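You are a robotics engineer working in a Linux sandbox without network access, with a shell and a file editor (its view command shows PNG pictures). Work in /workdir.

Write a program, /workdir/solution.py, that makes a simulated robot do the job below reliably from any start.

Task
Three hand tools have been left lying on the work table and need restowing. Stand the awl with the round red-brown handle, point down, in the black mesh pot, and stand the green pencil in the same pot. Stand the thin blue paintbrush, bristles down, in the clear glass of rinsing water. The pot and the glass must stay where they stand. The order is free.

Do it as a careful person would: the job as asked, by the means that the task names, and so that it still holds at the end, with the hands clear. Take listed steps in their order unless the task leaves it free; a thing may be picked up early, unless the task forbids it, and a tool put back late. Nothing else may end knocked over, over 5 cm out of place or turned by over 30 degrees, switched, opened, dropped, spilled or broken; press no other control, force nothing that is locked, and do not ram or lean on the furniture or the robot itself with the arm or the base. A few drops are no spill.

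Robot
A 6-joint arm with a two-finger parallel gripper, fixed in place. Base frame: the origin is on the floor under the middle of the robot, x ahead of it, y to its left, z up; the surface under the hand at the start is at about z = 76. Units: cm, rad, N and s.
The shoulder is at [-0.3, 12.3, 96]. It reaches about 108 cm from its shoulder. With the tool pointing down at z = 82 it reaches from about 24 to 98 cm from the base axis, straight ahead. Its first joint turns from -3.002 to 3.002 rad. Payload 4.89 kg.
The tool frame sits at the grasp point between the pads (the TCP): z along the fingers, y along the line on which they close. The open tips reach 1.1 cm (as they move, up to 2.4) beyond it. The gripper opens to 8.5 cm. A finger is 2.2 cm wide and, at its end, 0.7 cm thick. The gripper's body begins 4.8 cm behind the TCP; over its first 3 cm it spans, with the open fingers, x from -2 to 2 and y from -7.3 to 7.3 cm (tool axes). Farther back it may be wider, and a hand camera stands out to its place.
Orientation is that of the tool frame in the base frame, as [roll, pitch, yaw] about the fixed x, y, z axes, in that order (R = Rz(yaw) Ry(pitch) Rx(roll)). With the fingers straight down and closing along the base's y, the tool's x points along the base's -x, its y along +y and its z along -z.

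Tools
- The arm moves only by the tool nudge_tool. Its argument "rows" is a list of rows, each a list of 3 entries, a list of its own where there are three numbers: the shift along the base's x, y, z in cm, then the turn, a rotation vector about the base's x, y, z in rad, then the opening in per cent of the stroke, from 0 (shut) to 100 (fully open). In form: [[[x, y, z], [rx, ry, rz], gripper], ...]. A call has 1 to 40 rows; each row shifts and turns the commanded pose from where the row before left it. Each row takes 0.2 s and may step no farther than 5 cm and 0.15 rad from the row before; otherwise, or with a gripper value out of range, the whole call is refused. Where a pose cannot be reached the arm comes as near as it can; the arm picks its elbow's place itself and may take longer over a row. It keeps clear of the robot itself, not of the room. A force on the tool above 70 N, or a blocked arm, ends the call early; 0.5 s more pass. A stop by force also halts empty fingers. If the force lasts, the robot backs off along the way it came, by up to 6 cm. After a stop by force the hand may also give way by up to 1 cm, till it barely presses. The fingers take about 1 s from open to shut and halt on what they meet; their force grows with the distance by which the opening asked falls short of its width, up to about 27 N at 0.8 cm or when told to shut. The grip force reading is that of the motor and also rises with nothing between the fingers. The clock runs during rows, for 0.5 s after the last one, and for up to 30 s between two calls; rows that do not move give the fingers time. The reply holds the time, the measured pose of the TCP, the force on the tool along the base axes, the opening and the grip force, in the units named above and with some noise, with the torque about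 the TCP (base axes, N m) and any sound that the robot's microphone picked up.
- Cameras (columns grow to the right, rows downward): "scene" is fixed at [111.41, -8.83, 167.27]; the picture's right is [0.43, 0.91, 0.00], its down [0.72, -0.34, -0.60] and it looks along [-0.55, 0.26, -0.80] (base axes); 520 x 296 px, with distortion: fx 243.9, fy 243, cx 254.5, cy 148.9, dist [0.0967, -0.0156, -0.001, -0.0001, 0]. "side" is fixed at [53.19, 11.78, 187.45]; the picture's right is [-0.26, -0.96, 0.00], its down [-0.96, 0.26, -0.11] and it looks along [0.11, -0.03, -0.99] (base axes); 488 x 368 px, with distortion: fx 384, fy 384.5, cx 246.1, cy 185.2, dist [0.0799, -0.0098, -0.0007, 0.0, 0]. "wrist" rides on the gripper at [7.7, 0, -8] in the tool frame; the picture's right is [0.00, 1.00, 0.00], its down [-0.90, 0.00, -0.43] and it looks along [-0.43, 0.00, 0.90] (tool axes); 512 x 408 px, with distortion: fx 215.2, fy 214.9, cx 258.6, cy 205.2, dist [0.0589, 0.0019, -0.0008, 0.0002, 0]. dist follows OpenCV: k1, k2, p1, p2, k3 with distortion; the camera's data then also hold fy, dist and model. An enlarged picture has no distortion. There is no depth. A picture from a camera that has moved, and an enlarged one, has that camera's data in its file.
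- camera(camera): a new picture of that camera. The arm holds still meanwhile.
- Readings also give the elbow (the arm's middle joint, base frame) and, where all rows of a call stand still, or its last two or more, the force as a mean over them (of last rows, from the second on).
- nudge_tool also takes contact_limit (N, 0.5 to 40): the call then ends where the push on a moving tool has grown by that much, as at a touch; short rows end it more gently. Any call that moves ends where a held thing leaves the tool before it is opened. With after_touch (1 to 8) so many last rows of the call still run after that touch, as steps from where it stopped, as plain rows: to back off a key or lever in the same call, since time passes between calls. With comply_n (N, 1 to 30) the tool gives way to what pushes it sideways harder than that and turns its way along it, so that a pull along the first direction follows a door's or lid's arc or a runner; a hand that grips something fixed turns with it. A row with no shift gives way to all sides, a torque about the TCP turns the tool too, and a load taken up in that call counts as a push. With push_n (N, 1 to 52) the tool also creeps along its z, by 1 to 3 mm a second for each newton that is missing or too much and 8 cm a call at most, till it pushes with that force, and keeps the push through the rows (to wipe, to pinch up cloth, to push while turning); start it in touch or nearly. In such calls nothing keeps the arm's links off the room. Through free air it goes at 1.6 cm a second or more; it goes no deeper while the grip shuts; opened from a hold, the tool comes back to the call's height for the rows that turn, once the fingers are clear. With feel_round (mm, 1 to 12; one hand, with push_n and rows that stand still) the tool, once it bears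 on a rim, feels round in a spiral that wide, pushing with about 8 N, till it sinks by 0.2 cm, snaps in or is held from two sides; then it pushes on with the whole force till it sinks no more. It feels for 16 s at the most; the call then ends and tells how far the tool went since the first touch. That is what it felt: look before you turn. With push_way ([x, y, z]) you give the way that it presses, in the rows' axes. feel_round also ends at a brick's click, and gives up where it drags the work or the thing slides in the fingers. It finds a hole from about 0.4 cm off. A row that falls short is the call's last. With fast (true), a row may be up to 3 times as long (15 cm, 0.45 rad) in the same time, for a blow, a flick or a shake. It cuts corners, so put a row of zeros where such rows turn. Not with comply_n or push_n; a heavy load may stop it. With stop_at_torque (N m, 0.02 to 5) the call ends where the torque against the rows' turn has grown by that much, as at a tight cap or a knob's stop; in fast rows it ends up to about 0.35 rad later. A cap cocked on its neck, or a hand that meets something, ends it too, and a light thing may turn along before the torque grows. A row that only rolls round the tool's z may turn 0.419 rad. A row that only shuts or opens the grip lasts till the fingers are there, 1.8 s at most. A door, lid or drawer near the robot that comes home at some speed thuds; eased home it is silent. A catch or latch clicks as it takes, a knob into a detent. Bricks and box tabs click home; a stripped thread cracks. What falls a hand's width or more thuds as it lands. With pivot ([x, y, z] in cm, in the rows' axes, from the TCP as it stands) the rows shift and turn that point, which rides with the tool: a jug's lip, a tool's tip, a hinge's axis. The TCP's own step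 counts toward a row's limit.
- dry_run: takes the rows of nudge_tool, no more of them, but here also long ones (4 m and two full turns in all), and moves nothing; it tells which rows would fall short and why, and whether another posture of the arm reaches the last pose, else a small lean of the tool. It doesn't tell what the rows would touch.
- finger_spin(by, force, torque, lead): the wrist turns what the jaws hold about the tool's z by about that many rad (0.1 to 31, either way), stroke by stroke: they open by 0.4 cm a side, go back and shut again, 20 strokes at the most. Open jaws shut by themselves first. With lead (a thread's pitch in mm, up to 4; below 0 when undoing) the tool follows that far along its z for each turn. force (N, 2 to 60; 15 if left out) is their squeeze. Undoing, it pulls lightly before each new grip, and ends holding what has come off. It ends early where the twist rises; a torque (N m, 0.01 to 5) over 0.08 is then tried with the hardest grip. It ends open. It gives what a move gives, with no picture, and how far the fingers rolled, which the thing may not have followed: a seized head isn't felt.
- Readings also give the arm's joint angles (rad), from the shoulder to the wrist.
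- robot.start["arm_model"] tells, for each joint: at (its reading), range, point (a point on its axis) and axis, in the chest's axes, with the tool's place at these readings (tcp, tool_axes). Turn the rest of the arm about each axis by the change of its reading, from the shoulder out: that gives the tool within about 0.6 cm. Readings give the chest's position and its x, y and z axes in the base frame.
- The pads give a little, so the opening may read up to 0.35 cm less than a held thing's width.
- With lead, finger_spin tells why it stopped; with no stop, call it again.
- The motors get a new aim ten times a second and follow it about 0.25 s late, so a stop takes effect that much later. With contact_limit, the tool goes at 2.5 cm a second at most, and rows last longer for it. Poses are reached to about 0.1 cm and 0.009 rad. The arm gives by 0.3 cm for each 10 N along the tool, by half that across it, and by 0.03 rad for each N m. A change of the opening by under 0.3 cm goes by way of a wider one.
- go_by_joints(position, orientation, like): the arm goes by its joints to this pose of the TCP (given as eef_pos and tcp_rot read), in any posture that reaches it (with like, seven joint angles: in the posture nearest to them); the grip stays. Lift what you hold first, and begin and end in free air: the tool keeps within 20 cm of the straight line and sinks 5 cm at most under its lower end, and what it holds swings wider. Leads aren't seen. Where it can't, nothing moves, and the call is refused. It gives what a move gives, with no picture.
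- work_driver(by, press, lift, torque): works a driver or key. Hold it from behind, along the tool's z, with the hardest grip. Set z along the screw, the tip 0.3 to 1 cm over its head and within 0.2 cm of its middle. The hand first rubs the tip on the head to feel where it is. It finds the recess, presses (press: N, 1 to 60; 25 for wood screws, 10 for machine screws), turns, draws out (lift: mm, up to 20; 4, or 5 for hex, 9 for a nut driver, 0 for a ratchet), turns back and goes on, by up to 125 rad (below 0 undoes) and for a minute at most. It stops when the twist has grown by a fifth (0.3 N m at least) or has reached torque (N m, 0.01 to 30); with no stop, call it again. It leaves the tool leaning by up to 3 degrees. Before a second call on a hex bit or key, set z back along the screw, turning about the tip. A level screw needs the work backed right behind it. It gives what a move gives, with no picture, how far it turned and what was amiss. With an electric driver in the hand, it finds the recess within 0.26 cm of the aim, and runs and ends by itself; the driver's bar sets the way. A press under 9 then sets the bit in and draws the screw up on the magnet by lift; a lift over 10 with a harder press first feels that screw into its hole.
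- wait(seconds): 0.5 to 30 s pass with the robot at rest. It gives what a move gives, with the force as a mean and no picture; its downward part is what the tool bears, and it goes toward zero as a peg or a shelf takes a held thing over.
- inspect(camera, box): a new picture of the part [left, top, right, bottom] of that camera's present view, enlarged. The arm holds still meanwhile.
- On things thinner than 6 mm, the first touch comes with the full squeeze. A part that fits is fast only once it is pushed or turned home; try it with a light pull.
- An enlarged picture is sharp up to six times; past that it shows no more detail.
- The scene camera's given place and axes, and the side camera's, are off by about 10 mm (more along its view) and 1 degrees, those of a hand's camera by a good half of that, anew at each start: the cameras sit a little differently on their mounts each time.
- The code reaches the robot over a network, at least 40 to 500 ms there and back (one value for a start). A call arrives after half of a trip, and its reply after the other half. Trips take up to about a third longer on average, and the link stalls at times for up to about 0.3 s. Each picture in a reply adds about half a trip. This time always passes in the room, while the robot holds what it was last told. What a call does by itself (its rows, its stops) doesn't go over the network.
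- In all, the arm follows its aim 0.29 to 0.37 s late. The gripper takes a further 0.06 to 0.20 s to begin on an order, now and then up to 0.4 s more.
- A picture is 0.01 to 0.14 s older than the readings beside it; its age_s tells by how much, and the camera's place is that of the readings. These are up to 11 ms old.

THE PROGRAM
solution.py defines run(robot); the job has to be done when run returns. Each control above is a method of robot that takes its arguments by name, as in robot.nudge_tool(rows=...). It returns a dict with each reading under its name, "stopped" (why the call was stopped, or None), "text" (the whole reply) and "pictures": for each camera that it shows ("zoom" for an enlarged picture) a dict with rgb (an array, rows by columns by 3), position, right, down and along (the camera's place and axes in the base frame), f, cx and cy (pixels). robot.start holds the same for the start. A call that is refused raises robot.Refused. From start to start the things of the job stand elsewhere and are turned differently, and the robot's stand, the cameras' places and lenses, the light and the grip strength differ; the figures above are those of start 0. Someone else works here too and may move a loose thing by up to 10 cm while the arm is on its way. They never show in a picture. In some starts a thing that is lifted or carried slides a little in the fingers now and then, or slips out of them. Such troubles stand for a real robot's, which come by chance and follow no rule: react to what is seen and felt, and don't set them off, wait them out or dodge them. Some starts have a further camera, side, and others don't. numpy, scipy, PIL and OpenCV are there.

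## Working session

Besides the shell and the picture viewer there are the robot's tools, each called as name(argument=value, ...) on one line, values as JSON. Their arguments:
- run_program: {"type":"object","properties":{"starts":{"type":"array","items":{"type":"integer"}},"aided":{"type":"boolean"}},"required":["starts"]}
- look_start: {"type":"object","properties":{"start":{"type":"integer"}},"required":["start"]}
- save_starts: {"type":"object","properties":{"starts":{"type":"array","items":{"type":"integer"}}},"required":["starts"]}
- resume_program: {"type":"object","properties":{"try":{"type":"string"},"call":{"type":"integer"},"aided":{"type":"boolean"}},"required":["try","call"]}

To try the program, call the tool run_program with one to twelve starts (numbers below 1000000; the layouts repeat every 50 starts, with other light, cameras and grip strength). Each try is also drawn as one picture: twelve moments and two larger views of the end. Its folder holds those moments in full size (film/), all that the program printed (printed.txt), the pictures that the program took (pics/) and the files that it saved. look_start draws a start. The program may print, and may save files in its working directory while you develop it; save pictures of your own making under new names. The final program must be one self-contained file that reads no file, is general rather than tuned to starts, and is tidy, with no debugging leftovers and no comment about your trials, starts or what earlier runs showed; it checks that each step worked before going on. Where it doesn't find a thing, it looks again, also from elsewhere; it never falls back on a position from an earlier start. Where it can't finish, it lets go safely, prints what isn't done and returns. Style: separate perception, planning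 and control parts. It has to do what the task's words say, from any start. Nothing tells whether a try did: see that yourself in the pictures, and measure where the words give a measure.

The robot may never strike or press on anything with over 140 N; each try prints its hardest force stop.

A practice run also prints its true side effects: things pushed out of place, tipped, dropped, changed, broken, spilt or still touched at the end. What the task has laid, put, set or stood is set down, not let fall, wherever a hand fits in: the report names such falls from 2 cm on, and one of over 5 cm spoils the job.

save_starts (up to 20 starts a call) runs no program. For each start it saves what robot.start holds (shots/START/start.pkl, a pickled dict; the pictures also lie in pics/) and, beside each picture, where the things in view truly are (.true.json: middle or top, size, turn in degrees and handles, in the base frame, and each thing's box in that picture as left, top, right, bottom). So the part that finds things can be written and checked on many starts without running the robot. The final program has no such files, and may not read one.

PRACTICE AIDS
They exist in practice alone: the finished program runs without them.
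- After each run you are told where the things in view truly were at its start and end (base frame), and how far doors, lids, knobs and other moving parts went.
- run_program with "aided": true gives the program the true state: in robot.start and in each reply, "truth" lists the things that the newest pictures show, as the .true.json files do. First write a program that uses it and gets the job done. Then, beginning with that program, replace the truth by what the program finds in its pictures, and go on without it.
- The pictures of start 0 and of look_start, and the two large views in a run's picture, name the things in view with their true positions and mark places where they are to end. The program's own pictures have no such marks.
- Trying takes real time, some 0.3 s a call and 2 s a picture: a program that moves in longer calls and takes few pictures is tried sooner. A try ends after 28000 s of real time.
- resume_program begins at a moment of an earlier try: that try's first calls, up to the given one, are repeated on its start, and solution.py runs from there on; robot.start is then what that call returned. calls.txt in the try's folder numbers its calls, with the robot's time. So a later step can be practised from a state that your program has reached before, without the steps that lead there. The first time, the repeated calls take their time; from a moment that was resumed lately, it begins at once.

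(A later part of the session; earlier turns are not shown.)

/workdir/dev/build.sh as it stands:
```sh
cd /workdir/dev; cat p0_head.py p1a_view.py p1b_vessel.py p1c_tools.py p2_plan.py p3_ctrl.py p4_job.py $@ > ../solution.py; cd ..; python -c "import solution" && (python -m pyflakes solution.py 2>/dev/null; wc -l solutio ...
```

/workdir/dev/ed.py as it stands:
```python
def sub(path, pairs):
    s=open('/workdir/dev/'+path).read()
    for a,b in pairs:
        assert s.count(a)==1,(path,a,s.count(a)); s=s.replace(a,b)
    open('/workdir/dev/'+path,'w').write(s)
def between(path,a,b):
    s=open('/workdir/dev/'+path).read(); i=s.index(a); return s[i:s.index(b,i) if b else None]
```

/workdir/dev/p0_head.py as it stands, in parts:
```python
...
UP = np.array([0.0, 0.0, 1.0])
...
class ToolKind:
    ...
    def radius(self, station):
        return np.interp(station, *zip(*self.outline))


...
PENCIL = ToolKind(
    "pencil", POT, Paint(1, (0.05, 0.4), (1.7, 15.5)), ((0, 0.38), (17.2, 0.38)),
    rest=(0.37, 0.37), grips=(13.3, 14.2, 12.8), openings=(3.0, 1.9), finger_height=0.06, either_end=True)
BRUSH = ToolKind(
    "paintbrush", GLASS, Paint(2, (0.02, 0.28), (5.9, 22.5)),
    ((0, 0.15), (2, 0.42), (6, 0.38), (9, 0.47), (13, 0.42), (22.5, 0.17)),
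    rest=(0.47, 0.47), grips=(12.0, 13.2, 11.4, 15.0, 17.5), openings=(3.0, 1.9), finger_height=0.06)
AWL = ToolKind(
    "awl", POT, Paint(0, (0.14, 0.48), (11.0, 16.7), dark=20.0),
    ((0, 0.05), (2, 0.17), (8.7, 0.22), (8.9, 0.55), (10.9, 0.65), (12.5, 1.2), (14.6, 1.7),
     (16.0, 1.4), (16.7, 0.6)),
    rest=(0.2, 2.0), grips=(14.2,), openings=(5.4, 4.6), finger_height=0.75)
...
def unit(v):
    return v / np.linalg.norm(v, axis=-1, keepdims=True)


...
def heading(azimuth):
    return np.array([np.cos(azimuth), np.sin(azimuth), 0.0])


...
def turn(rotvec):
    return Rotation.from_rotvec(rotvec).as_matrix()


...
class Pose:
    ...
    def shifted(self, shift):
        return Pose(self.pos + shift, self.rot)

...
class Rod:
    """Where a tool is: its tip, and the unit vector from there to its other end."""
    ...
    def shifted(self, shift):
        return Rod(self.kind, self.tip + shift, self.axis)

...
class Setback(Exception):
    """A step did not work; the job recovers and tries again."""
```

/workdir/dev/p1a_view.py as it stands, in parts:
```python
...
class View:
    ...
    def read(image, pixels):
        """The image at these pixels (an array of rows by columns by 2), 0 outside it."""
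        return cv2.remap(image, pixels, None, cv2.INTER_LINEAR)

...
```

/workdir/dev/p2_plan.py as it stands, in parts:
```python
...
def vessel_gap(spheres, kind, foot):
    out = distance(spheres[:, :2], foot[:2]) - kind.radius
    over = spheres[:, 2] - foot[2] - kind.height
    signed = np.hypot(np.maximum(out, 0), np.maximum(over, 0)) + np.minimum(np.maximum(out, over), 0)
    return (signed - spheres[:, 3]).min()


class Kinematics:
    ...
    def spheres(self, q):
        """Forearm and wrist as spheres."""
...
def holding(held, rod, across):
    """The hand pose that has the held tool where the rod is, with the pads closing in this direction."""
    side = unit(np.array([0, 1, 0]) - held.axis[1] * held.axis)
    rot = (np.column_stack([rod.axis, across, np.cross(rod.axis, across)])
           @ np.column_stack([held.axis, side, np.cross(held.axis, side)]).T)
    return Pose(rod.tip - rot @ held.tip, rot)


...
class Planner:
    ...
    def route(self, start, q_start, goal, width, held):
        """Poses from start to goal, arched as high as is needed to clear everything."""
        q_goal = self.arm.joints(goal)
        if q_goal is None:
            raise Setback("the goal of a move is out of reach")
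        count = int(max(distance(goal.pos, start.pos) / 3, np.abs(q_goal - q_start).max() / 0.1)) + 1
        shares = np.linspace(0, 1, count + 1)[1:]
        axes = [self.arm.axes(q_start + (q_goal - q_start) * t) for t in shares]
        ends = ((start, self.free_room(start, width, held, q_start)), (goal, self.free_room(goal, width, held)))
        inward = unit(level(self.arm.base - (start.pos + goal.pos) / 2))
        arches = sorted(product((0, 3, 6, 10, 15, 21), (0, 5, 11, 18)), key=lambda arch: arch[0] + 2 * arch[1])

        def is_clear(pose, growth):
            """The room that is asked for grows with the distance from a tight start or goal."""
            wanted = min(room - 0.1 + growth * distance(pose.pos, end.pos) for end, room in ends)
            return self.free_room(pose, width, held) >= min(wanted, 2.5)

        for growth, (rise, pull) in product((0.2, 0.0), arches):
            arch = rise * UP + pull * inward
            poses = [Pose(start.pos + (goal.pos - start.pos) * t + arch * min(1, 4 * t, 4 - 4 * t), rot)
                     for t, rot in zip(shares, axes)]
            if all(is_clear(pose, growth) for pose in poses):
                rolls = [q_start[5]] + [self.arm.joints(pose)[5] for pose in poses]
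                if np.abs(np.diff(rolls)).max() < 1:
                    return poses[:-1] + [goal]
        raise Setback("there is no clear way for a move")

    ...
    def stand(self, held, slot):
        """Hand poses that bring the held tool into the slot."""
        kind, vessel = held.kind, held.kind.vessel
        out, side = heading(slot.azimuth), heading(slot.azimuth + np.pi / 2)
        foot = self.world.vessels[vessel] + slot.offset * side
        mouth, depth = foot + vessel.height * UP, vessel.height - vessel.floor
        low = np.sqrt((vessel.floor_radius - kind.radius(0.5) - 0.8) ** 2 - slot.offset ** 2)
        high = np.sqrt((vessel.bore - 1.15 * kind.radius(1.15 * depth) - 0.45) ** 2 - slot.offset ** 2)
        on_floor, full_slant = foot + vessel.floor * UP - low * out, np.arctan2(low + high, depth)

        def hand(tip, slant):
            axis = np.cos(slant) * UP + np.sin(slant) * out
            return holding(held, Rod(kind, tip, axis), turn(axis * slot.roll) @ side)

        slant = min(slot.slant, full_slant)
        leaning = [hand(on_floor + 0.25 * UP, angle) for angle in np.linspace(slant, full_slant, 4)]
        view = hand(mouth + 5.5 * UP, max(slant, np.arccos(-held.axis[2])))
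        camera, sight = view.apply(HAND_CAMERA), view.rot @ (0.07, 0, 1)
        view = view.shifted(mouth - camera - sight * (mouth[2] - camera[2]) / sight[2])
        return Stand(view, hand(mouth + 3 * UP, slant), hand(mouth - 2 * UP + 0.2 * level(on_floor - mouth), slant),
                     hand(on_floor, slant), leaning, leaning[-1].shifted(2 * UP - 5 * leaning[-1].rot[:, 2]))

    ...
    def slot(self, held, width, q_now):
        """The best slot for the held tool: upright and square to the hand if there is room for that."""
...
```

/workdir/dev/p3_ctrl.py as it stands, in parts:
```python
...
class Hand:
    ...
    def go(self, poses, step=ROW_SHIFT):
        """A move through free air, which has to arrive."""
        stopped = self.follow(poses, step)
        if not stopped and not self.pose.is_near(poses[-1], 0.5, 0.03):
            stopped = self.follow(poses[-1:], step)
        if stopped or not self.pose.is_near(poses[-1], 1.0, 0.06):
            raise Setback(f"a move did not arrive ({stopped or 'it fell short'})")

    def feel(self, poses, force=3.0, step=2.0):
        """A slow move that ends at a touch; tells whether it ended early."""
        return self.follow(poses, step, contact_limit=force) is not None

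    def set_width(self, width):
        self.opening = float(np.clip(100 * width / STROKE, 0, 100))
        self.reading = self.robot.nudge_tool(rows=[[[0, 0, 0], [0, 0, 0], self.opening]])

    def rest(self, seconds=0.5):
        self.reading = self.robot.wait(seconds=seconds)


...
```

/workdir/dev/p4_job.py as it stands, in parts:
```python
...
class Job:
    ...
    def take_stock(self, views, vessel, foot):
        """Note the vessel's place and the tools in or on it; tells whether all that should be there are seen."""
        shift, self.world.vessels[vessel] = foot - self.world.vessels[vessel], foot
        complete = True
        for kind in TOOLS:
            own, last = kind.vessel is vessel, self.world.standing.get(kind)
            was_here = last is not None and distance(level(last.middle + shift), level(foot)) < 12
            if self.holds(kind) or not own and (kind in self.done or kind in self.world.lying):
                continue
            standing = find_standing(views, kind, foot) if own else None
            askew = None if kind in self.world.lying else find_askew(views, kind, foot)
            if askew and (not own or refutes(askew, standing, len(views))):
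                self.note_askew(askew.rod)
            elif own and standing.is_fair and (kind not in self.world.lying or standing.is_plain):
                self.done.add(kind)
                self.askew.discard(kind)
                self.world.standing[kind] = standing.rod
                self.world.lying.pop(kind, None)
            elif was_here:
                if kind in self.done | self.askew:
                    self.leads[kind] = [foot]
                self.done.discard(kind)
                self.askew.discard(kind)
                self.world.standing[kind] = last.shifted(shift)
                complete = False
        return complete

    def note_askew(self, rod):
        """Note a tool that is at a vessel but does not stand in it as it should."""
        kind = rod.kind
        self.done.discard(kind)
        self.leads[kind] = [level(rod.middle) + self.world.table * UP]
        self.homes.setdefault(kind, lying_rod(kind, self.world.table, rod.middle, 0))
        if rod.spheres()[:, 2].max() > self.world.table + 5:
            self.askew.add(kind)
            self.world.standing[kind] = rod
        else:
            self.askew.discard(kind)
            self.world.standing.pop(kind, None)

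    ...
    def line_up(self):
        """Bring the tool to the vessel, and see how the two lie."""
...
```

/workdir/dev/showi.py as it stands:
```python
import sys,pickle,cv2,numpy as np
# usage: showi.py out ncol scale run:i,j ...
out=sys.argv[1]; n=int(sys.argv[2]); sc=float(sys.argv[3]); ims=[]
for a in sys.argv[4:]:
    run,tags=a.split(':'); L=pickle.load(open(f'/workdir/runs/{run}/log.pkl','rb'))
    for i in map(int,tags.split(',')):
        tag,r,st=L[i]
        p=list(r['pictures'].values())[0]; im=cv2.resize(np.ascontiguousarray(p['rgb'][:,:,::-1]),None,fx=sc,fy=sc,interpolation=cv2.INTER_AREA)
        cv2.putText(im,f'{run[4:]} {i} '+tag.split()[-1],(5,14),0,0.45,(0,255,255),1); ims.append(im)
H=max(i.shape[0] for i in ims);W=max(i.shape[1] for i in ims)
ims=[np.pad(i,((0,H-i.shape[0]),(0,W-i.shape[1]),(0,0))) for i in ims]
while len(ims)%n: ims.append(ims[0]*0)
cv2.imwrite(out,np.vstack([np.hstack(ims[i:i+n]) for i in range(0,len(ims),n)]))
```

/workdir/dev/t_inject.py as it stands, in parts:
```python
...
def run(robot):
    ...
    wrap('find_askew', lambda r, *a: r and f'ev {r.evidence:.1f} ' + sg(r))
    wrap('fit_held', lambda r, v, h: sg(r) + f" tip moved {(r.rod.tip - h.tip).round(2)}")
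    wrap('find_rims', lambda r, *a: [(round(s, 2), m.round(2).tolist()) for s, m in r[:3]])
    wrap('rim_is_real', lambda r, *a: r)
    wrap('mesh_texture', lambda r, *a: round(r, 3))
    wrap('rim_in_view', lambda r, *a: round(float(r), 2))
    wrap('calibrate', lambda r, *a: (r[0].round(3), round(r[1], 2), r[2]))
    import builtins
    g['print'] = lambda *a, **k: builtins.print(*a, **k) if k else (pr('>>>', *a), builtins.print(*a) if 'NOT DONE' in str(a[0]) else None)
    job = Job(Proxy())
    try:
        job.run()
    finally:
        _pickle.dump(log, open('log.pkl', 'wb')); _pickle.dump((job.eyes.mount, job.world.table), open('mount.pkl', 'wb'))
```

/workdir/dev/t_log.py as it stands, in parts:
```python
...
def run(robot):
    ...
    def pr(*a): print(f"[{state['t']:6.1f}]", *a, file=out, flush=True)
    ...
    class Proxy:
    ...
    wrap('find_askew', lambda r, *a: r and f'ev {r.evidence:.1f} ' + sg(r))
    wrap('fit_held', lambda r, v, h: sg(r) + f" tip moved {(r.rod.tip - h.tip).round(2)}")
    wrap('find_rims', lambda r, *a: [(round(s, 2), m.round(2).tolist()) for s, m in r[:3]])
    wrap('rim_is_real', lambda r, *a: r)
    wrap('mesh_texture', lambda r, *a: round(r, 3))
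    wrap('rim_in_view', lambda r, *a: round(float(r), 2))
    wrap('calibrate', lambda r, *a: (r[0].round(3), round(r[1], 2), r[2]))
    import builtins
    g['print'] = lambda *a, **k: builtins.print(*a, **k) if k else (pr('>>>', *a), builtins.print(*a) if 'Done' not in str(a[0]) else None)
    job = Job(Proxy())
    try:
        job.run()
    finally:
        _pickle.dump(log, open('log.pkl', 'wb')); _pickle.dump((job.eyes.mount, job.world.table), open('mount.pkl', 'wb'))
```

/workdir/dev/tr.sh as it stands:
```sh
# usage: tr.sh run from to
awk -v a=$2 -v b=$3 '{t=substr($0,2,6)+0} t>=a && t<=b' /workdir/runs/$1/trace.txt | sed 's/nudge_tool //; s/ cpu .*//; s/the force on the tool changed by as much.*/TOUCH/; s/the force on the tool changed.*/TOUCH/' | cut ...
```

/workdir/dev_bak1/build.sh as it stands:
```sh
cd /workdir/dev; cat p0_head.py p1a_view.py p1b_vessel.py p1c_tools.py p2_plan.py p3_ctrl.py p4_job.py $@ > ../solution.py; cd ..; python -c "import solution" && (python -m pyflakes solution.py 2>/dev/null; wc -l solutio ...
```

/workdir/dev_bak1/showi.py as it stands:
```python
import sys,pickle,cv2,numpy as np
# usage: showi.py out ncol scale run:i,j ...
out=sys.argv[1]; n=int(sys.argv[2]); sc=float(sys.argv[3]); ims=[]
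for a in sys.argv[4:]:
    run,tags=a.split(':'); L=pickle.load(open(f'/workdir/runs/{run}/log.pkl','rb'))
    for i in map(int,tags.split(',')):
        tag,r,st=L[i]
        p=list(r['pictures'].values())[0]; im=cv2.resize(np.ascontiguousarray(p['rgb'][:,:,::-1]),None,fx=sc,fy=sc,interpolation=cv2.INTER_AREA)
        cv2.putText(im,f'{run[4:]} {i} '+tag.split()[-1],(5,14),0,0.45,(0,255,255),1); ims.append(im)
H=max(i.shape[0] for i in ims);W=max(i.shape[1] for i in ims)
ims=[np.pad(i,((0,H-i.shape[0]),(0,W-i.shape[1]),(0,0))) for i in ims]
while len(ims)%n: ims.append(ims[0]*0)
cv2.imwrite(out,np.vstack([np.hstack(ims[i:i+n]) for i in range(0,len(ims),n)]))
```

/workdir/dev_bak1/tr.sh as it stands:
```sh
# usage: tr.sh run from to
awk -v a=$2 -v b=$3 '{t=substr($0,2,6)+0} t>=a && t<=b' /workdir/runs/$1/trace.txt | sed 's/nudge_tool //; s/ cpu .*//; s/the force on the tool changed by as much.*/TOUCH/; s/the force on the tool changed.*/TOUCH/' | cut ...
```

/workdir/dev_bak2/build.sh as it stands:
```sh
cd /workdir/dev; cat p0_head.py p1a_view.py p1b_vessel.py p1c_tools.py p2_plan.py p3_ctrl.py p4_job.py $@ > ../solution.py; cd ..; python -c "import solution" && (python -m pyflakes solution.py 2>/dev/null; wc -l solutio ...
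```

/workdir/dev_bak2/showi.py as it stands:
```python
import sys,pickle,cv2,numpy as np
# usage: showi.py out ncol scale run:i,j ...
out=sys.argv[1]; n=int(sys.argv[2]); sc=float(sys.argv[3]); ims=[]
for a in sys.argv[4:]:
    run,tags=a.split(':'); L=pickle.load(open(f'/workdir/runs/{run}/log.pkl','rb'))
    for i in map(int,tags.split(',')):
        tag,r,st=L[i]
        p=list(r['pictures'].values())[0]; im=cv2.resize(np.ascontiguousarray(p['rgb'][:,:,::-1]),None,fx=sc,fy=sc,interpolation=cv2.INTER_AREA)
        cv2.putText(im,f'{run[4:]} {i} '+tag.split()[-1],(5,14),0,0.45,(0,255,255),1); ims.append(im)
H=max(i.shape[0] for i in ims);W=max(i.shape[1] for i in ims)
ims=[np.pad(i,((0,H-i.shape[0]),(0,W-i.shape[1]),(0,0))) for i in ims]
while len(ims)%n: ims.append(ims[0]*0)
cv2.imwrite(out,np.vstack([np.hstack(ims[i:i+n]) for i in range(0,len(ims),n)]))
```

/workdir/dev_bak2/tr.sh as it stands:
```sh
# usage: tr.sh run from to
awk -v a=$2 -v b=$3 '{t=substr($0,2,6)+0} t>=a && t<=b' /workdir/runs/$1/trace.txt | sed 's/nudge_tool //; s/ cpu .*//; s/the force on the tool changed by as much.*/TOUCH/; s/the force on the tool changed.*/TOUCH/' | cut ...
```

```bash
cd /workdir; sh dev/tr.sh 015_start58 134 165 220 | grep -v "find_rims\|rim_i"; sh dev/tr.sh 015_start51 125 160 170| grep -v "find_rims\|rim_i"; sh dev/tr.sh 015_start51 495 510 170| grep -v "find_rims\|rim_i"; python dev/showi.py dev/m1.png 3 0.9 015_start58:18,19 014_start18:30
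```

```text
[ 134.0] ['reach_down', 'pick_up'] 1 [52.89, 20.65, 78.61] w 3.08 f [0.1, 0.4, -0.2]  
[ 134.0] PICTURE 19 pick_up pick_up
[ 134.0] >>> Setback: the pencil is not between the fingers
[ 136.0] wait ['recover'] 0 [52.89, 20.65, 78.61] w 3.08 f [-0.7, 0.7, -0.2]  
[ 142.3] ['rise', 'recover'] 14 [52.86, 20.7, 92.55] w 3.08 f [-0.3, 0.9, -0.1]  
[ 144.2] ['search'] 1 [52.86, 20.7, 92.54] w 8.52 f [0.0, -0.1, 0.5]  
[ 147.5] ['travel', 'search'] 12 [48.59, 8.29, 105.09] w 8.52 f [0.3, 0.3, -0.3]  
[ 147.5] PICTURE 20 search search
[ 151.3] ['travel', 'search'] 13 [59.13, 9.93, 104.92] w 8.52 f [-0.2, -0.5, -0.7]  
[ 151.3] PICTURE 21 search search
[ 151.3]     find_lying ['pencil score 0.54/0.75 mid [51.6  9.4 76.4] axis [-0.02  1.    0.  ]', 'pencil score 0.47/0.76 mid [51.6  8.  76.4] axis [ 0.02 -1.    0.  ]']
[ 154.5] ['hover_over', 'pick_up'] 1 [59.12, 9.91, 104.9] w 2.98 f [-0.5, 0.2, 0.7]  
[ 158.4] ['travel', 'hover_over'] 15 [51.4, 14.94, 90.56] w 2.98 f [-0.8, -0.5, 1.1]  
[ 158.4] PICTURE 22 pick_up hover_over
[ 158.4]     find_lying ['pencil score 0.53/1.05 mid [51.6  9.5 76.4] axis [ 0.02 -1.    0.  ]', 'pencil score 0.46/0.95 mid [51.5 10.6 76.4] axis [-0.02  1.    0.  ]']
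[ 160.4] ['hover_over', 'pick_up'] 1 [51.55, 14.91, 90.68] w 2.98 f [0.4, -0.7, 0.2]  
[ 133.5] ['travel', 'check_vessel'] 40 [31.21, 32.65, 109.15] w 8.47 f [-0.1, -0.6, -0.6]  
[ 134.8] ['travel', 'check_vessel'] 3 [30.71, 33.37, 109.17] w 8.47 f [0.1, 0.7, 0.5]  
[ 134.8] PICTURE 17 check_vessel check_vessel
[ 137.7] ['travel', 'check_vessel'] 10 [23.67, 33.41, 107.58] w 8.47 f [0.0, -0.4, 0.1]  
[ 137.7] PICTURE 18 check_vessel check_vessel
[ 137.7] PICTURE 19 check_vessel check_vessel zoom
[ 137.7]     find_standing ev 22.9 pencil score 0.41/0.79 mid [31.5 29.1 83.6] axis [-0.1   0.55  0.83]
[ 137.7]     find_askew ev 23.0 pencil score 0.41/0.78 mid [31.6 29.2 83.7] axis [ 0.11 -0.55 -0.83]
[ 137.7]     find_standing ev -5.5 awl score -0.13/0.01 mid [31.  27.7 83.5] axis [-0.43  0.33  0.84]
[ 143.2] ['hover_over', 'pick_up'] 1 [23.71, 33.49, 107.51] w 3.06 f [0.6, -0.4, -0.3]  
[ 143.2] >>> Setback: there is no clear way for a move
[ 144.8] wait ['recover'] 0 [23.71, 33.49, 107.51] w 3.06 f [0.5, -0.6, -0.1]  
[ 154.0] ['travel', 'hover_over'] 40 [63.69, 7.19, 92.31] w 3.06 f [0.3, 0.5, 0.7]  
[ 155.5] ['travel', 'hover_over'] 4 [67.81, 4.62, 90.73] w 3.06 f [-0.1, -0.2, 0.6]  
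[ 155.5] PICTURE 20 pick_up hover_over
[ 155.5]     find_lying ['paintbrush score 0.49/1.00 mid [68.4  3.9 76.5] axis [-0.86  0.51  0.  ]', 'paintbrush score 0.44/0.91 mid [69.7  3.2 76.5] axis [-0.86  0.51  0
[ 157.3] ['hover_over', 'pick_up'] 1 [67.38, 4.41, 90.74] w 3.06 f [0.0, -0.1, 1.1]  
[ 501.0] ['travel', 'check_vessel'] 34 [30.62, 28.76, 109.87] w 8.53 f [0.3, 0.4, -0.3]  
[ 501.0] PICTURE 66 check_vessel check_vessel
[ 501.0] >>> Setback: there is no clear way for a move
[ 502.7] wait ['recover', 'check_vessel'] 0 [30.62, 28.76, 109.86] w 8.53 f [-0.4, 0.2, -1.4]  
[ 505.4] ['travel', 'check_vessel'] 9 [18.33, 36.67, 104.22] w 8.53 f [0.1, 0.3, -0.5]  
[ 505.4] PICTURE 67 check_vessel check_vessel
[ 505.4] PICTURE 68 check_vessel check_vessel zoom
[ 505.4]     find_standing ev 21.4 pencil score 0.39/0.83 mid [30.8 29.6 83.7] axis [0.03 0.57 0.82]
[ 505.4]     find_askew ev 21.4 pencil score 0.39/0.84 mid [30.9 29.6 83.7] axis [0.03 0.57 0.82]
[ 505.4]     find_standing ev 7.7 awl score 0.14/0.60 mid [31.2 29.3 83.6] axis [0.29 0.45 0.84]
[ 505.4]     find_askew None
```

View /workdir/dev/m1.png

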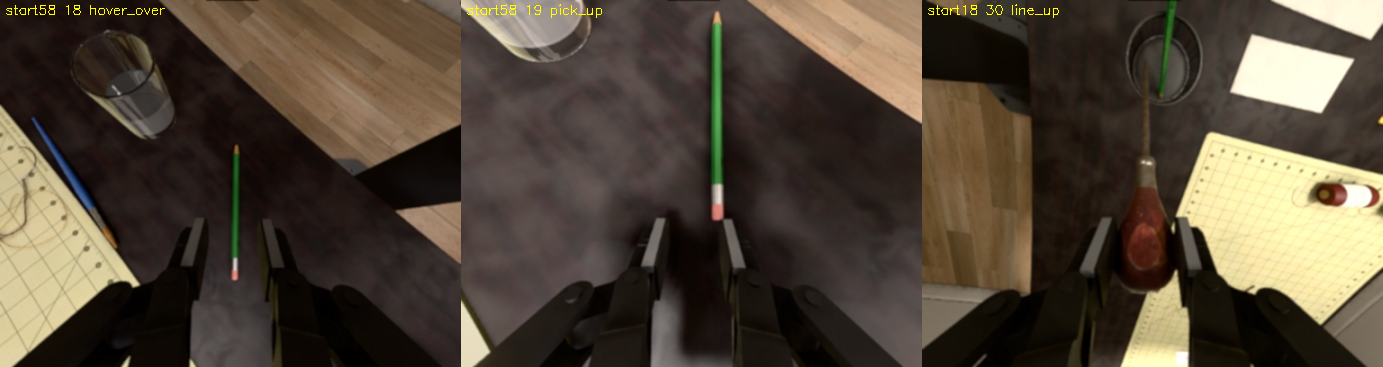

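```bash
cd /workdir/dev; cat > e5.py <<'E'
from ed import *
sub('p2_plan.py',[
("        low = np.sqrt((vessel.floor_radius - kind.radius(0.5) - 0.8) ** 2 - slot.offset ** 2)\n",
 "        margin = 0.8 if kind.is_thin else 1.5   # a round handle leaves the tip's place in more doubt\n        low = np.sqrt((vessel.floor_radius - kind.radius(0.5) - margin) ** 2 - slot.offset ** 2)\n"),
("product((0, 3, 6, 10, 15, 21), (0, 5, 11, 18)), key=lambda arch: arch[0] + 2 * arch[1])","product((0, 3, 6, 10, 15, 21), (0, 5, 11, 18, -9)), key=lambda arch: arch[0] + 2 * abs(arch[1]))"),
])
sub('p4_job.py',[
("self.note_askew(askew.rod)","self.note_askew(askew.rod, vessel)"),
("def note_askew(self, rod):","def note_askew(self, rod, vessel):"),
("        if rod.spheres()[:, 2].max() > self.world.table + 5:","        raised = rod.spheres()[:, 2].max() > self.world.table + 5\n        if raised and vessel_gap(rod.spheres(), vessel, self.world.vessels[vessel]) < 1.5:"),
])
E
python e5.py; cd ..; sh dev/build.sh t_log.py; grep -nE " (10[0-9])\.[0-9]" runs/014_start16/calls.txt | cut -c1-150 | head
```

```text
1712 solution.py
57:57 101.2 s nudge_tool
58:58 102.8 s wait
59:59 104.1 s nudge_tool
60:60 106.7 s nudge_tool
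61:61 108.5 s nudge_tool
62:62 108.5 s dry_run
```

resume_program(try="014_start16", call=61, aided=true)

```text
start 16: the program ran to its end; ended at 380 s after 157 calls; force stops 0; side effects: none; picture: runs/016_start16/film.png
truly, at the start (base frame, cm): awl middle [90.9, 31.6, 77.1], turned -60.0 degrees; tool pot middle [36.9, 34.7, 80.9], turned -57.0 degrees; art brush middle [74.2, 16.6, 76.5], turned -53.0 degrees; rinsing glass middle [85.6, -20.5, 80.6], turned 79.0 degrees; pencil middle [57.1, 21.7, 76.4], turned 116.0 degrees
truly, at the end (base frame, cm): awl middle [36.4, 35.4, 83.3], turned -57.0 degrees; tool pot middle [36.9, 34.6, 80.9], turned -57.0 degrees; art brush middle [86.2, -16.8, 86.1], turned -100.0 degrees; rinsing glass middle [85.6, -20.5, 80.6], turned 79.0 degrees; pencil middle [38.2, 35.9, 83.6], turned -166.0 degrees
Setback: the paintbrush is no longer held
The paintbrush has left the fingers
```

```bash
cd /workdir; grep -E "find_askew|find_standing.*pencil|rescue|lay_down|>>>|find_lying.*pencil|TRUTH (held pencil|tool)" runs/016_start16/trace.txt | sed 's/nudge_tool //; s/ cpu .*//' | cut -c1-170 | head -50
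```

```text
[ 114.7]     TRUTH tool pot [36.9, 34.7, 80.9]
[ 139.6]     find_lying ['pencil score -0.08/0.01 mid [36.3 35.4 76.4] axis [-0.95 -0.31  0.  ]', 'pencil score -0.08/0.02 mid [38.1 36.  76.4] axis [-0.95 -0.32  0.  ]']
[ 172.4]     find_askew None
[ 183.4]     find_standing ev 13.9 pencil score 0.36/0.84 mid [38.2 34.6 83.5] axis [ 0.47 -0.08  0.88]
[ 183.4]     find_askew ev 13.7 pencil score 0.36/0.74 mid [39.2 34.7 84.5] axis [ 0.46 -0.08  0.89]
[ 205.9] >>> Setback: the paintbrush is no longer held
[ 207.5] >>> The paintbrush has left the fingers
[ 276.0]     find_askew ev 27.3 paintbrush score 0.37/0.89 mid [ 86.2 -16.7  85.9] axis [0.12 0.6  0.79]
[ 326.5]     TRUTH tool pot [36.9, 34.6, 80.9]
[ 336.9]     find_standing ev 22.7 pencil score 0.41/0.78 mid [38.1 36.  83.7] axis [0.55 0.15 0.82]
[ 336.9]     find_askew ev 22.9 pencil score 0.41/0.78 mid [38.2 36.  83.9] axis [0.56 0.15 0.82]
[ 336.9]     find_askew ev 14.2 awl score 0.26/0.75 mid [36.4 35.6 83.5] axis [-0.3   0.46  0.84]
[ 360.7]     find_standing ev 20.9 pencil score 0.38/0.76 mid [38.1 35.9 83.7] axis [0.55 0.15 0.82]
[ 360.7]     find_askew ev 21.7 pencil score 0.39/0.80 mid [37.7 35.8 83. ] axis [0.54 0.13 0.83]
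[ 360.7]     find_askew ev 14.4 awl score 0.26/0.72 mid [36.4 35.5 83.3] axis [-0.3   0.46  0.84]
[ 379.2]     find_askew ev 18.1 paintbrush score 0.25/0.71 mid [ 86.1 -17.2  85.2] axis [0.11 0.59 0.8 ]
[ 379.2] >>> Done: the pencil in the mesh pot
[ 379.2] >>> Done: the paintbrush in the glass
[ 379.2] >>> Done: the awl in the mesh pot
```

```bash
cd /workdir/dev; python - <<'E'
s=open('t_log.py').read()
s=s.replace("    job = Job(Proxy())","""    rs = np.random.RandomState(int(_time.time()) % 100000); first = {PENCIL, BRUSH}; normal = Job.stand_up
    def stand_up(self):
        kind = self.held.kind
        if kind not in first: return normal(self)
        first.discard(kind); way = self.line_up(); hand = self.hand
        vessel = kind.vessel; foot = self.world.vessels[vessel]; out = heading(self.slot.azimuth); side = turn(out * 0) @ heading(self.slot.azimuth + np.pi / 2)
        depth = rs.uniform(2.5, 4.5) if kind is PENCIL else rs.uniform(3.5, 5.5)
        tip = foot + (vessel.height - depth) * UP - 3.1 * out; axis = unit(foot + (vessel.height + 0.6) * UP + 3.8 * out - tip)
        pose = holding(self.held, Rod(kind, tip, axis), side)
        hand.go([pose.shifted(7 * UP + 2 * out), pose.shifted(2.5 * axis + UP)]); hand.feel([pose]); hand.set_width(3.5); hand.rest(1.5)
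        hand.go([hand.pose.shifted(-7 * hand.pose.rot[:, 2])]); hand.set_width(0)
        t = [t for t in robot.camera(camera='wrist')['truth'] if t['name'].split()[-1] in kind.name]
        pr('>>> WEDGED', kind.name, round(depth, 1), t and ((np.array(t[0]['centre']) - foot).round(1), t[0]['foot_top_z']))
        raise Setback('wedged')
    Job.stand_up = stand_up
    job = Job(Proxy())""")
s=s.replace("if 'Done' not in str(a[0]) else None","if 'NOT DONE' in str(a[0]) else None")
open('t_wedge.py','w').write(s)
E
cd ..; sh dev/build.sh t_wedge.py
```

```text
1727 solution.py
```

run_program(starts=[59,60,63], aided=true)

```text
start 59: the program ran to its end; ended at 461 s after 228 calls; force stops 0; side effects: none; picture: runs/017_start59/film.png
truly, at the start (base frame, cm): awl middle [90.9, 24.5, 77.1], turned -60.0 degrees; tool pot middle [50.5, 23.4, 80.9], turned 56.0 degrees; art brush middle [69.2, 7.2, 76.5], turned -26.0 degrees; rinsing glass middle [76.9, -11.4, 80.6], turned 155.0 degrees; pencil middle [46.4, 13.2, 76.4], turned -58.0 degrees
truly, at the end (base frame, cm): awl middle [50.7, 24.4, 83.4], turned -72.0 degrees; tool pot middle [50.5, 23.3, 80.9], turned 56.0 degrees; art brush middle [77.7, -7.8, 86.1], turned -102.0 degrees; rinsing glass middle [76.9, -11.4, 80.6], turned 155.0 degrees; pencil middle [49.1, 24.3, 83.6], turned 121.0 degrees; red thread tail middle [86.9, 13.3, 76.3]; red thread middle [86.2, 15.4, 76.3]; yellow thread middle [82.8, 18.7, 76.3]

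start 60: the program ran to its end; ended at 376 s after 221 calls; force stops 0; side effects: none; picture: runs/017_start60/film.png
truly, at the start (base frame, cm): awl middle [90.9, 24.5, 77.1], turned -60.0 degrees; tool pot middle [37.7, 35.8, 80.9], turned -55.0 degrees; art brush middle [54.5, 20.0, 76.5], turned 116.0 degrees; rinsing glass middle [98.2, -19.1, 80.6], turned 21.0 degrees; pencil middle [49.7, 4.6, 76.4], turned 148.0 degrees
truly, at the end (base frame, cm): awl middle [37.5, 36.9, 83.4], turned -37.0 degrees; tool pot middle [37.8, 35.8, 80.9], turned -55.0 degrees; art brush middle [99.3, -15.5, 86.1], turned -109.0 degrees; rinsing glass middle [98.2, -19.1, 80.6], turned 21.0 degrees; pencil middle [36.0, 35.7, 83.6], turned -33.0 degrees; red thread middle [86.2, 15.4, 76.3]; stitched sample middle [113.7, 8.0, 76.5], turned -118.0 degrees; yellow thread middle [82.8, 18.7, 76.3]

start 63: the program ran to its end; ended at 610 s after 278 calls; force stops 0; side effects: none; picture: runs/017_start63/film.png
truly, at the start (base frame, cm): awl middle [83.8, 24.5, 77.1], turned -60.0 degrees; tool pot middle [40.1, 6.5, 80.9], turned 48.0 degrees; art brush middle [66.2, 9.2, 76.5], turned 149.0 degrees; rinsing glass middle [83.5, -18.7, 80.6], turned -139.0 degrees; pencil middle [58.3, -2.5, 76.4], turned 101.0 degrees
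truly, at the end (base frame, cm): awl middle [40.2, 7.3, 83.3], turned -101.0 degrees; tool pot middle [40.1, 6.4, 80.9], turned 47.0 degrees; art brush middle [84.6, -15.2, 86.1], turned -107.0 degrees; rinsing glass middle [83.5, -18.7, 80.6], turned -139.0 degrees; pencil middle [38.9, 7.9, 83.6], turned -89.0 degrees; red thread tail middle [79.9, 13.3, 76.3]; red thread middle [79.1, 15.4, 76.3]; yellow thread middle [75.7, 18.7, 76.3]
```

```bash
cd /workdir; for s in 59 60 63; do echo == $s; grep -E ">>>|TRUTH (tool pot|rinsing)|\['rescue'\]|\['lay_down" runs/017_start$s/trace.txt | grep -vE "Done|wedged|has left" | sed 's/nudge_tool //; s/array//' | cut -c1-130; done
```

```text
== 59
[   5.5]     TRUTH tool pot [50.5, 23.4, 80.9]
[   5.5]     TRUTH rinsing glass [76.9, -11.4, 80.6]
[ 128.4] >>> WEDGED pencil 3.1 (([-0.6,  1.5,  7.6]), [76.3, 90.8])
[ 202.9] >>> WEDGED paintbrush 3.9 (([ 1.5,  6.5, 11.2]), [81.6, 92.7])
[ 233.0] ['rescue'] 1 [76.9, -5.53, 109.16] w 4.19 f [0.4, 0.1, 0.0]  
[ 240.6] ['rescue'] 4 [78.59, -4.41, 89.02] w 4.19 f [-0.3, -0.1, -0.2]  
[ 242.5] ['rescue'] 1 [78.6, -4.41, 89.05] w 0.75 f [-0.1, 0.3, 0.5]  
[ 247.9] ['rescue'] 8 [79.03, -2.19, 99.23] w 0.75 f [0.0, 0.0, 0.7]  
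[ 257.5] ['lay_down', 'rescue'] 7 [66.38, 8.46, 78.46] w 0.75 f [0.3, 0.7, -0.5]  
[ 259.1] ['lay_down', 'rescue'] 1 [66.37, 8.46, 78.47] w 3.01 f [0.3, -0.6, 0.5]  
[ 393.6]     TRUTH tool pot [50.5, 23.3, 80.9]
== 60
[   4.3]     TRUTH tool pot [37.7, 35.8, 80.9]
[   4.3]     TRUTH rinsing glass [98.2, -19.1, 80.6]
[ 117.3] >>> WEDGED pencil 3.0 (([-8.1,  2.4,  0.5]), [75.8, 76.9])
[ 242.0] >>> Setback: a move did not arrive (it fell short)
[ 321.6]     TRUTH tool pot [37.8, 35.8, 80.9]
== 63
[   4.8]     TRUTH tool pot [40.1, 6.5, 80.9]
[   4.8]     TRUTH rinsing glass [83.5, -18.7, 80.6]
[ 146.6] >>> WEDGED pencil 2.9 (([-2.2, 10.4,  0.4]), [75.9, 76.9])
[ 160.6]     TRUTH tool pot [40.1, 6.4, 80.9]
[ 329.2] >>> WEDGED paintbrush 3.7 (([ 3.3,  5.6, 11.3]), [81.4, 93.2])
[ 361.1] ['rescue'] 1 [83.98, -12.89, 108.94] w 4.18 f [-0.4, -0.1, -0.3]  
[ 369.1] ['rescue'] 5 [86.74, -12.69, 89.35] w 4.18 f [0.1, 0.4, 0.3]  
[ 370.9] ['rescue'] 1 [86.76, -12.71, 89.38] w 0.79 f [0.7, 0.5, 0.5]  
[ 376.4] ['rescue'] 8 [88.09, -10.85, 99.36] w 0.79 f [0.0, 0.0, 0.4]  
[ 388.8] ['lay_down', 'rescue'] 6 [63.34, 10.94, 78.71] w 0.79 f [-0.4, -0.3, -0.9]  
[ 390.4] ['lay_down', 'rescue'] 1 [63.34, 10.94, 78.72] w 3.06 f [0.3, 0.0, 0.1]  
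```

```bash
cd /workdir/dev; python - <<'E'
s=open('t_wedge.py').read()
s=s.replace("first = {PENCIL, BRUSH}","first = {PENCIL}; fool = {BRUSH, AWL}").replace("rs.uniform(2.5, 4.5)","rs.uniform(3.2, 3.6)")
s=s.replace("        if kind not in first: return normal(self)\n","""        if kind in fool:
            fool.discard(kind); sh = rs.uniform(2, 10) * heading(rs.uniform(0, 7)); W = self.world; W.vessels[kind.vessel] = W.vessels[kind.vessel] + sh
            for k in W.standing:
                if k.vessel is kind.vessel: W.standing[k] = W.standing[k].shifted(sh)
            pr('>>> FOOLED', kind.name, sh.round(1))
        if kind not in first: return normal(self)
""")
open('t_wedge2.py','w').write(s)
E
cd ..; sh dev/build.sh t_wedge2.py
```

```text
1732 solution.py
```

run_program(starts=[55,56,61,64], aided=true)

```text
start 55: the program ran to its end; ended at 387 s after 201 calls; force stops 0; side effects: none; picture: runs/018_start55/film.png
truly, at the start (base frame, cm): awl middle [87.3, 21.0, 77.1], turned -60.0 degrees; tool pot middle [61.5, 3.7, 80.9], turned -51.0 degrees; art brush middle [55.6, -6.8, 76.5], turned -20.0 degrees; rinsing glass middle [84.2, -13.5, 80.6], turned -46.0 degrees; pencil middle [63.7, 12.8, 76.4], turned 132.0 degrees
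truly, at the end (base frame, cm): awl middle [62.7, 4.1, 83.4], turned -125.0 degrees; tool pot middle [61.5, 3.7, 80.9], turned -51.0 degrees; art brush middle [85.2, -9.9, 86.1], turned -106.0 degrees; rinsing glass middle [84.2, -13.5, 80.6], turned -46.0 degrees; pencil middle [61.3, 5.5, 83.7], turned 73.0 degrees; red thread tail middle [83.4, 9.7, 76.3]; red thread middle [82.6, 11.9, 76.3]; yellow thread tail middle [82.3, 14.9, 76.2]; yellow thread middle [79.2, 15.2, 76.3]

start 56: the program ran to its end; ended at 488 s after 284 calls; force stops 0; side effects: none; picture: runs/018_start56/film.png
truly, at the start (base frame, cm): awl middle [87.3, 21.0, 77.1], turned -60.0 degrees; tool pot middle [48.2, 22.3, 80.9], turned -65.0 degrees; art brush middle [67.7, -13.2, 76.5], turned 42.0 degrees; rinsing glass middle [87.2, -30.2, 80.6], turned 8.0 degrees; pencil middle [53.7, -1.5, 76.4], turned -92.0 degrees
truly, at the end (base frame, cm): awl middle [49.2, 22.0, 83.4], turned 125.0 degrees; tool pot middle [48.1, 22.4, 80.9], turned -65.0 degrees; art brush middle [88.3, -26.5, 86.1], turned -108.0 degrees; rinsing glass middle [87.2, -30.2, 80.6], turned 8.0 degrees; pencil middle [48.4, 20.7, 83.6], turned -63.0 degrees

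start 61: the program ran to its end; ended at 383 s after 236 calls; force stops 0; side effects: none; picture: runs/018_start61/film.png
truly, at the start (base frame, cm): awl middle [94.4, 28.0, 77.1], turned -60.0 degrees; tool pot middle [59.6, 20.0, 80.9], turned 36.0 degrees; art brush middle [87.6, -5.4, 76.5], turned 121.0 degrees; rinsing glass middle [99.1, -26.4, 80.6], turned -72.0 degrees; pencil middle [66.8, 2.7, 76.4], turned -8.0 degrees
truly, at the end (base frame, cm): awl middle [60.5, 20.6, 83.4], turned -153.0 degrees; tool pot middle [59.7, 20.0, 80.9], turned 36.0 degrees; art brush middle [101.1, -23.2, 86.1], turned -124.0 degrees; rinsing glass middle [99.1, -26.4, 80.6], turned -72.0 degrees; pencil middle [61.5, 19.5, 83.7], turned 17.0 degrees

start 64: the program ran to its end; ended at 456 s after 278 calls; force stops 0; side effects: none; picture: runs/018_start64/film.png
truly, at the start (base frame, cm): awl middle [87.3, 35.1, 77.1], turned -60.0 degrees; tool pot middle [34.8, 40.0, 80.9], turned -177.0 degrees; art brush middle [65.5, 20.2, 76.5], turned 136.0 degrees; rinsing glass middle [75.6, -6.4, 80.6], turned -39.0 degrees; pencil middle [50.5, 22.8, 76.4], turned 95.0 degrees
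truly, at the end (base frame, cm): awl middle [34.9, 41.2, 83.4], turned -71.0 degrees; tool pot middle [34.7, 40.1, 80.9], turned -178.0 degrees; art brush middle [77.3, -3.0, 86.1], turned -118.0 degrees; rinsing glass middle [75.6, -6.4, 80.6], turned -39.0 degrees; pencil middle [33.1, 40.9, 83.7], turned 125.0 degrees
```

```bash
cd /workdir; for s in 55 56 61 64; do echo == $s; grep -E ">>>|TRUTH (tool pot|rinsing)|\['rescue'\]|\['lay_down" runs/018_start$s/trace.txt | grep -vE "Done|wedged|has left" | sed 's/nudge_tool //; s/array//' | cut -c1-130; done
```

```text
== 55
[   5.0]     TRUTH tool pot [61.5, 3.7, 80.9]
[   5.0]     TRUTH rinsing glass [84.2, -13.5, 80.6]
[ 128.8] >>> WEDGED pencil 3.5 (([0.5, 1.5, 7.5]), [76.3, 90.7])
[ 181.2] >>> FOOLED paintbrush [ 3.1 -6.8  0. ]
[ 193.7] >>> Setback: the glass is not seen where it stood
[ 279.2] >>> FOOLED awl [-8.8  1.6  0. ]
[ 282.6] >>> Setback: the mesh pot is not seen where it stood
== 56
[   2.5]     TRUTH tool pot [48.2, 22.3, 80.9]
[   2.5]     TRUTH rinsing glass [87.2, -30.2, 80.6]
[ 108.8] >>> WEDGED pencil 3.5 (([ 0.4, -1.6,  7.5]), [76.3, 90.8])
[ 166.6] >>> FOOLED paintbrush [ 8.6 -2.1  0. ]
[ 168.8] >>> Setback: a move did not arrive (stopped in row 7: the held thing left the tool; the commanded pose is now the measure
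[ 204.3] >>> Setback: the paintbrush is no longer held
[ 263.0] >>> Setback: the glass is not seen where it stood
[ 338.3] >>> FOOLED awl [ 1.8 -2.6  0. ]
[ 341.9] >>> Setback: the mesh pot is not seen where it stood
[ 363.4] >>> Setback: a move did not arrive (stopped in row 8: the held thing left the tool; the commanded pose is now the measure
[ 439.9]     TRUTH tool pot [48.1, 22.4, 80.9]
== 61
[   2.5]     TRUTH tool pot [59.6, 20.0, 80.9]
[   2.5]     TRUTH rinsing glass [99.1, -26.4, 80.6]
[  95.8] >>> Setback: the pencil is no longer held
[ 211.8] >>> FOOLED paintbrush [-3.3 -8.8  0. ]
[ 217.5] >>> Setback: the glass is not seen where it stood
[ 286.8] >>> FOOLED awl [-2.5  1.4  0. ]
[ 291.1] >>> Setback: the mesh pot is not seen where it stood
[ 336.4]     TRUTH tool pot [59.7, 20.0, 80.9]
== 64
[   3.7]     TRUTH tool pot [34.8, 40.0, 80.9]
[   3.7]     TRUTH rinsing glass [75.6, -6.4, 80.6]
[ 106.7] >>> WEDGED pencil 3.5 (([ 4. , -1. , 10.5]), [82.3, 90.8])
[ 131.8] ['rescue'] 1 [40.56, 39.57, 109.16] w 4.19 f [-0.1, -0.3, 1.3]  
[ 138.7] ['rescue'] 5 [41.54, 38.17, 89.76] w 4.19 f [0.4, 1.1, 0.0]  
[ 140.2] ['rescue'] 1 [41.54, 38.16, 89.75] w 0.67 f [0.5, -0.2, 0.0]  
[ 145.4] ['rescue'] 8 [43.82, 37.58, 99.89] w 0.67 f [-0.1, -0.3, 0.8]  
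[ 155.3] ['lay_down', 'rescue'] 6 [50.79, 18.81, 78.6] w 0.67 f [-0.3, -0.3, -0.1]  
[ 156.8] ['lay_down', 'rescue'] 1 [50.79, 18.81, 78.6] w 3.01 f [-0.6, -0.9, -0.8]  
[ 249.1] >>> FOOLED paintbrush [ 3.1 -6.8  0. ]
[ 249.1] >>> Setback: the paintbrush is no longer held
[ 289.1] >>> Setback: the glass is not seen where it stood
[ 363.5] >>> FOOLED awl [-8.8  1.6  0. ]
[ 368.5] >>> Setback: the mesh pot is not seen where it stood
[ 410.6]     TRUTH tool pot [34.7, 40.1, 80.9]
```

```bash
cd /workdir; sh dev/tr.sh 018_start56 352 392 200 | grep -v "find_rims\|rim_i\|PICT"; cat > dev/slips.py <<'E'
import glob,re,os
for f in sorted(glob.glob('/workdir/runs/0*/trace.txt')):
    L=open(f).read().split('\n'); tg=None; o=[]; n=0
    for i,l in enumerate(L):
        m=re.match(r"\[ *([\d.]+)\] nudge_tool (\[.*?\]) (\d+) \[(.*?)\] w (\S+)",l)
        if not m: continue
        t,who,rows,w=float(m[1]),m[2],int(m[3]),float(m[5])
        if who in("['pick_up']","['rescue']") and rows==1 and 0.3<w<3.6 and 'reach_down' in ''.join(L[i-3:i])+ '' : tg=t; w0=w; n+=1
        elif tg and w<0.2:
            if 'INJECT' not in l: o.append(f"#{n} w{w0} {who} +{t-tg:.1f}s")
            tg=None
        elif tg and w>w0+1: tg=None
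    if o: print(f.split('/')[-2],' | '.join(o))
print(len(glob.glob('/workdir/runs/0*/trace.txt')))
E
python dev/slips.py
```

```text
[ 356.3] ['travel', 'check_vessel'] 16 [50.7, 25.55, 109.03] w 3.18 f [0.0, 0.7, 0.0]  
[ 356.3]     TRUTH held awl [50.8, 26.2, 103.1] believed [ 50.83  26.63 103.14]
[ 356.3]     TRUTH held awl [50.7, 26.2, 103.1] believed [ 50.83  26.63 103.14]
[ 356.3]     find_standing ev 25.9 pencil score 0.47/0.83 mid [48.6 21.  83.6] axis [ 0.24 -0.55  0.8 ]
[ 356.3]     find_askew ev 25.9 pencil score 0.47/0.84 mid [48.7 20.9 83.6] axis [-0.24  0.55 -0.8 ]
[ 363.4] ['travel', 'line_up'] 11 [52.53, 20.44, 105.59] w 0.0 f [0.2, -0.5, 0.0] stopped in row 8: the held thing left the tool; the commande 
[ 363.4] >>> Setback: a move did not arrive (stopped in row 8: the held thing left the tool; the commanded pose is now the measured one)
[ 365.0] wait ['recover'] 0 [52.51, 20.46, 105.61] w 0.0 f [0.5, 1.1, 0.0]  
[ 365.0] >>> The awl has left the fingers
[ 366.4] ['recover'] 1 [52.51, 20.46, 105.61] w 1.98 f [-0.1, -0.3, -0.6]  
[ 369.1] ['recover'] 3 [52.6, 21.0, 110.56] w 1.98 f [-0.8, -0.1, 0.5]  
[ 370.9] ['check_vessel'] 1 [52.6, 20.99, 110.56] w 8.48 f [-0.3, 0.4, 0.9]  
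[ 372.8] ['travel', 'check_vessel'] 5 [48.34, 28.49, 109.04] w 8.48 f [-0.1, -0.8, -0.3]  
[ 377.3] ['travel', 'check_vessel'] 16 [42.5, 23.72, 109.06] w 8.48 f [-0.4, 0.6, 0.8]  
[ 382.3] ['travel', 'check_vessel'] 19 [45.93, 17.04, 109.0] w 8.48 f [0.2, 0.0, -1.4]  
[ 382.3]     find_standing ev 31.4 pencil score 0.57/0.98 mid [48.7 20.8 83.6] axis [ 0.25 -0.54  0.81]
[ 382.3]     find_askew ev 31.3 pencil score 0.56/0.98 mid [48.7 20.7 83.8] axis [-0.25  0.54 -0.8 ]
[ 382.3]     find_standing ev -3.9 awl score -0.07/0.04 mid [50.5 21.5 83.8] axis [ 0.25 -0.5   0.83]
[ 382.3]     find_askew ev 12.4 awl score 0.23/0.52 mid [62.6 16.9 72.6] axis [-0.21 -0.5   0.84]
011_start7 #2 w0.82 ['pick_up'] +1.5s | #3 w0.74 ['pick_up'] +1.6s
013_start13 #1 w0.77 ['pick_up'] +1.8s | #2 w0.78 ['travel', 'line_up'] +5.9s
013_start14 #1 w0.76 ['stand_up'] +11.7s
014_start13 #1 w0.77 ['travel', 'stand_up'] +13.4s
014_start16 #1 w0.76 ['travel', 'stand_up'] +8.9s | #2 w0.79 ['pick_up'] +2.3s | #3 w0.81 ['pick_up'] +1.6s
014_start17 #1 w0.74 ['travel', 'stand_up'] +15.3s
015_start51 #2 w0.76 ['pick_up'] +1.9s
015_start58 #1 w0.73 ['pick_up'] +2.6s | #2 w0.74 ['pick_up'] +2.6s | #9 w0.68 ['pick_up'] +1.9s
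016_start16 #1 w0.8 ['pick_up'] +1.8s
018_start56 #2 w0.75 ['travel', 'line_up'] +4.6s | #3 w0.79 ['pick_up'] +1.7s | #5 w3.34 ['travel', 'line_up'] +27.1s
018_start61 #1 w0.76 ['travel', 'line_up'] +5.0s
018_start64 #3 w0.82 ['pick_up'] +1.8s
37
```

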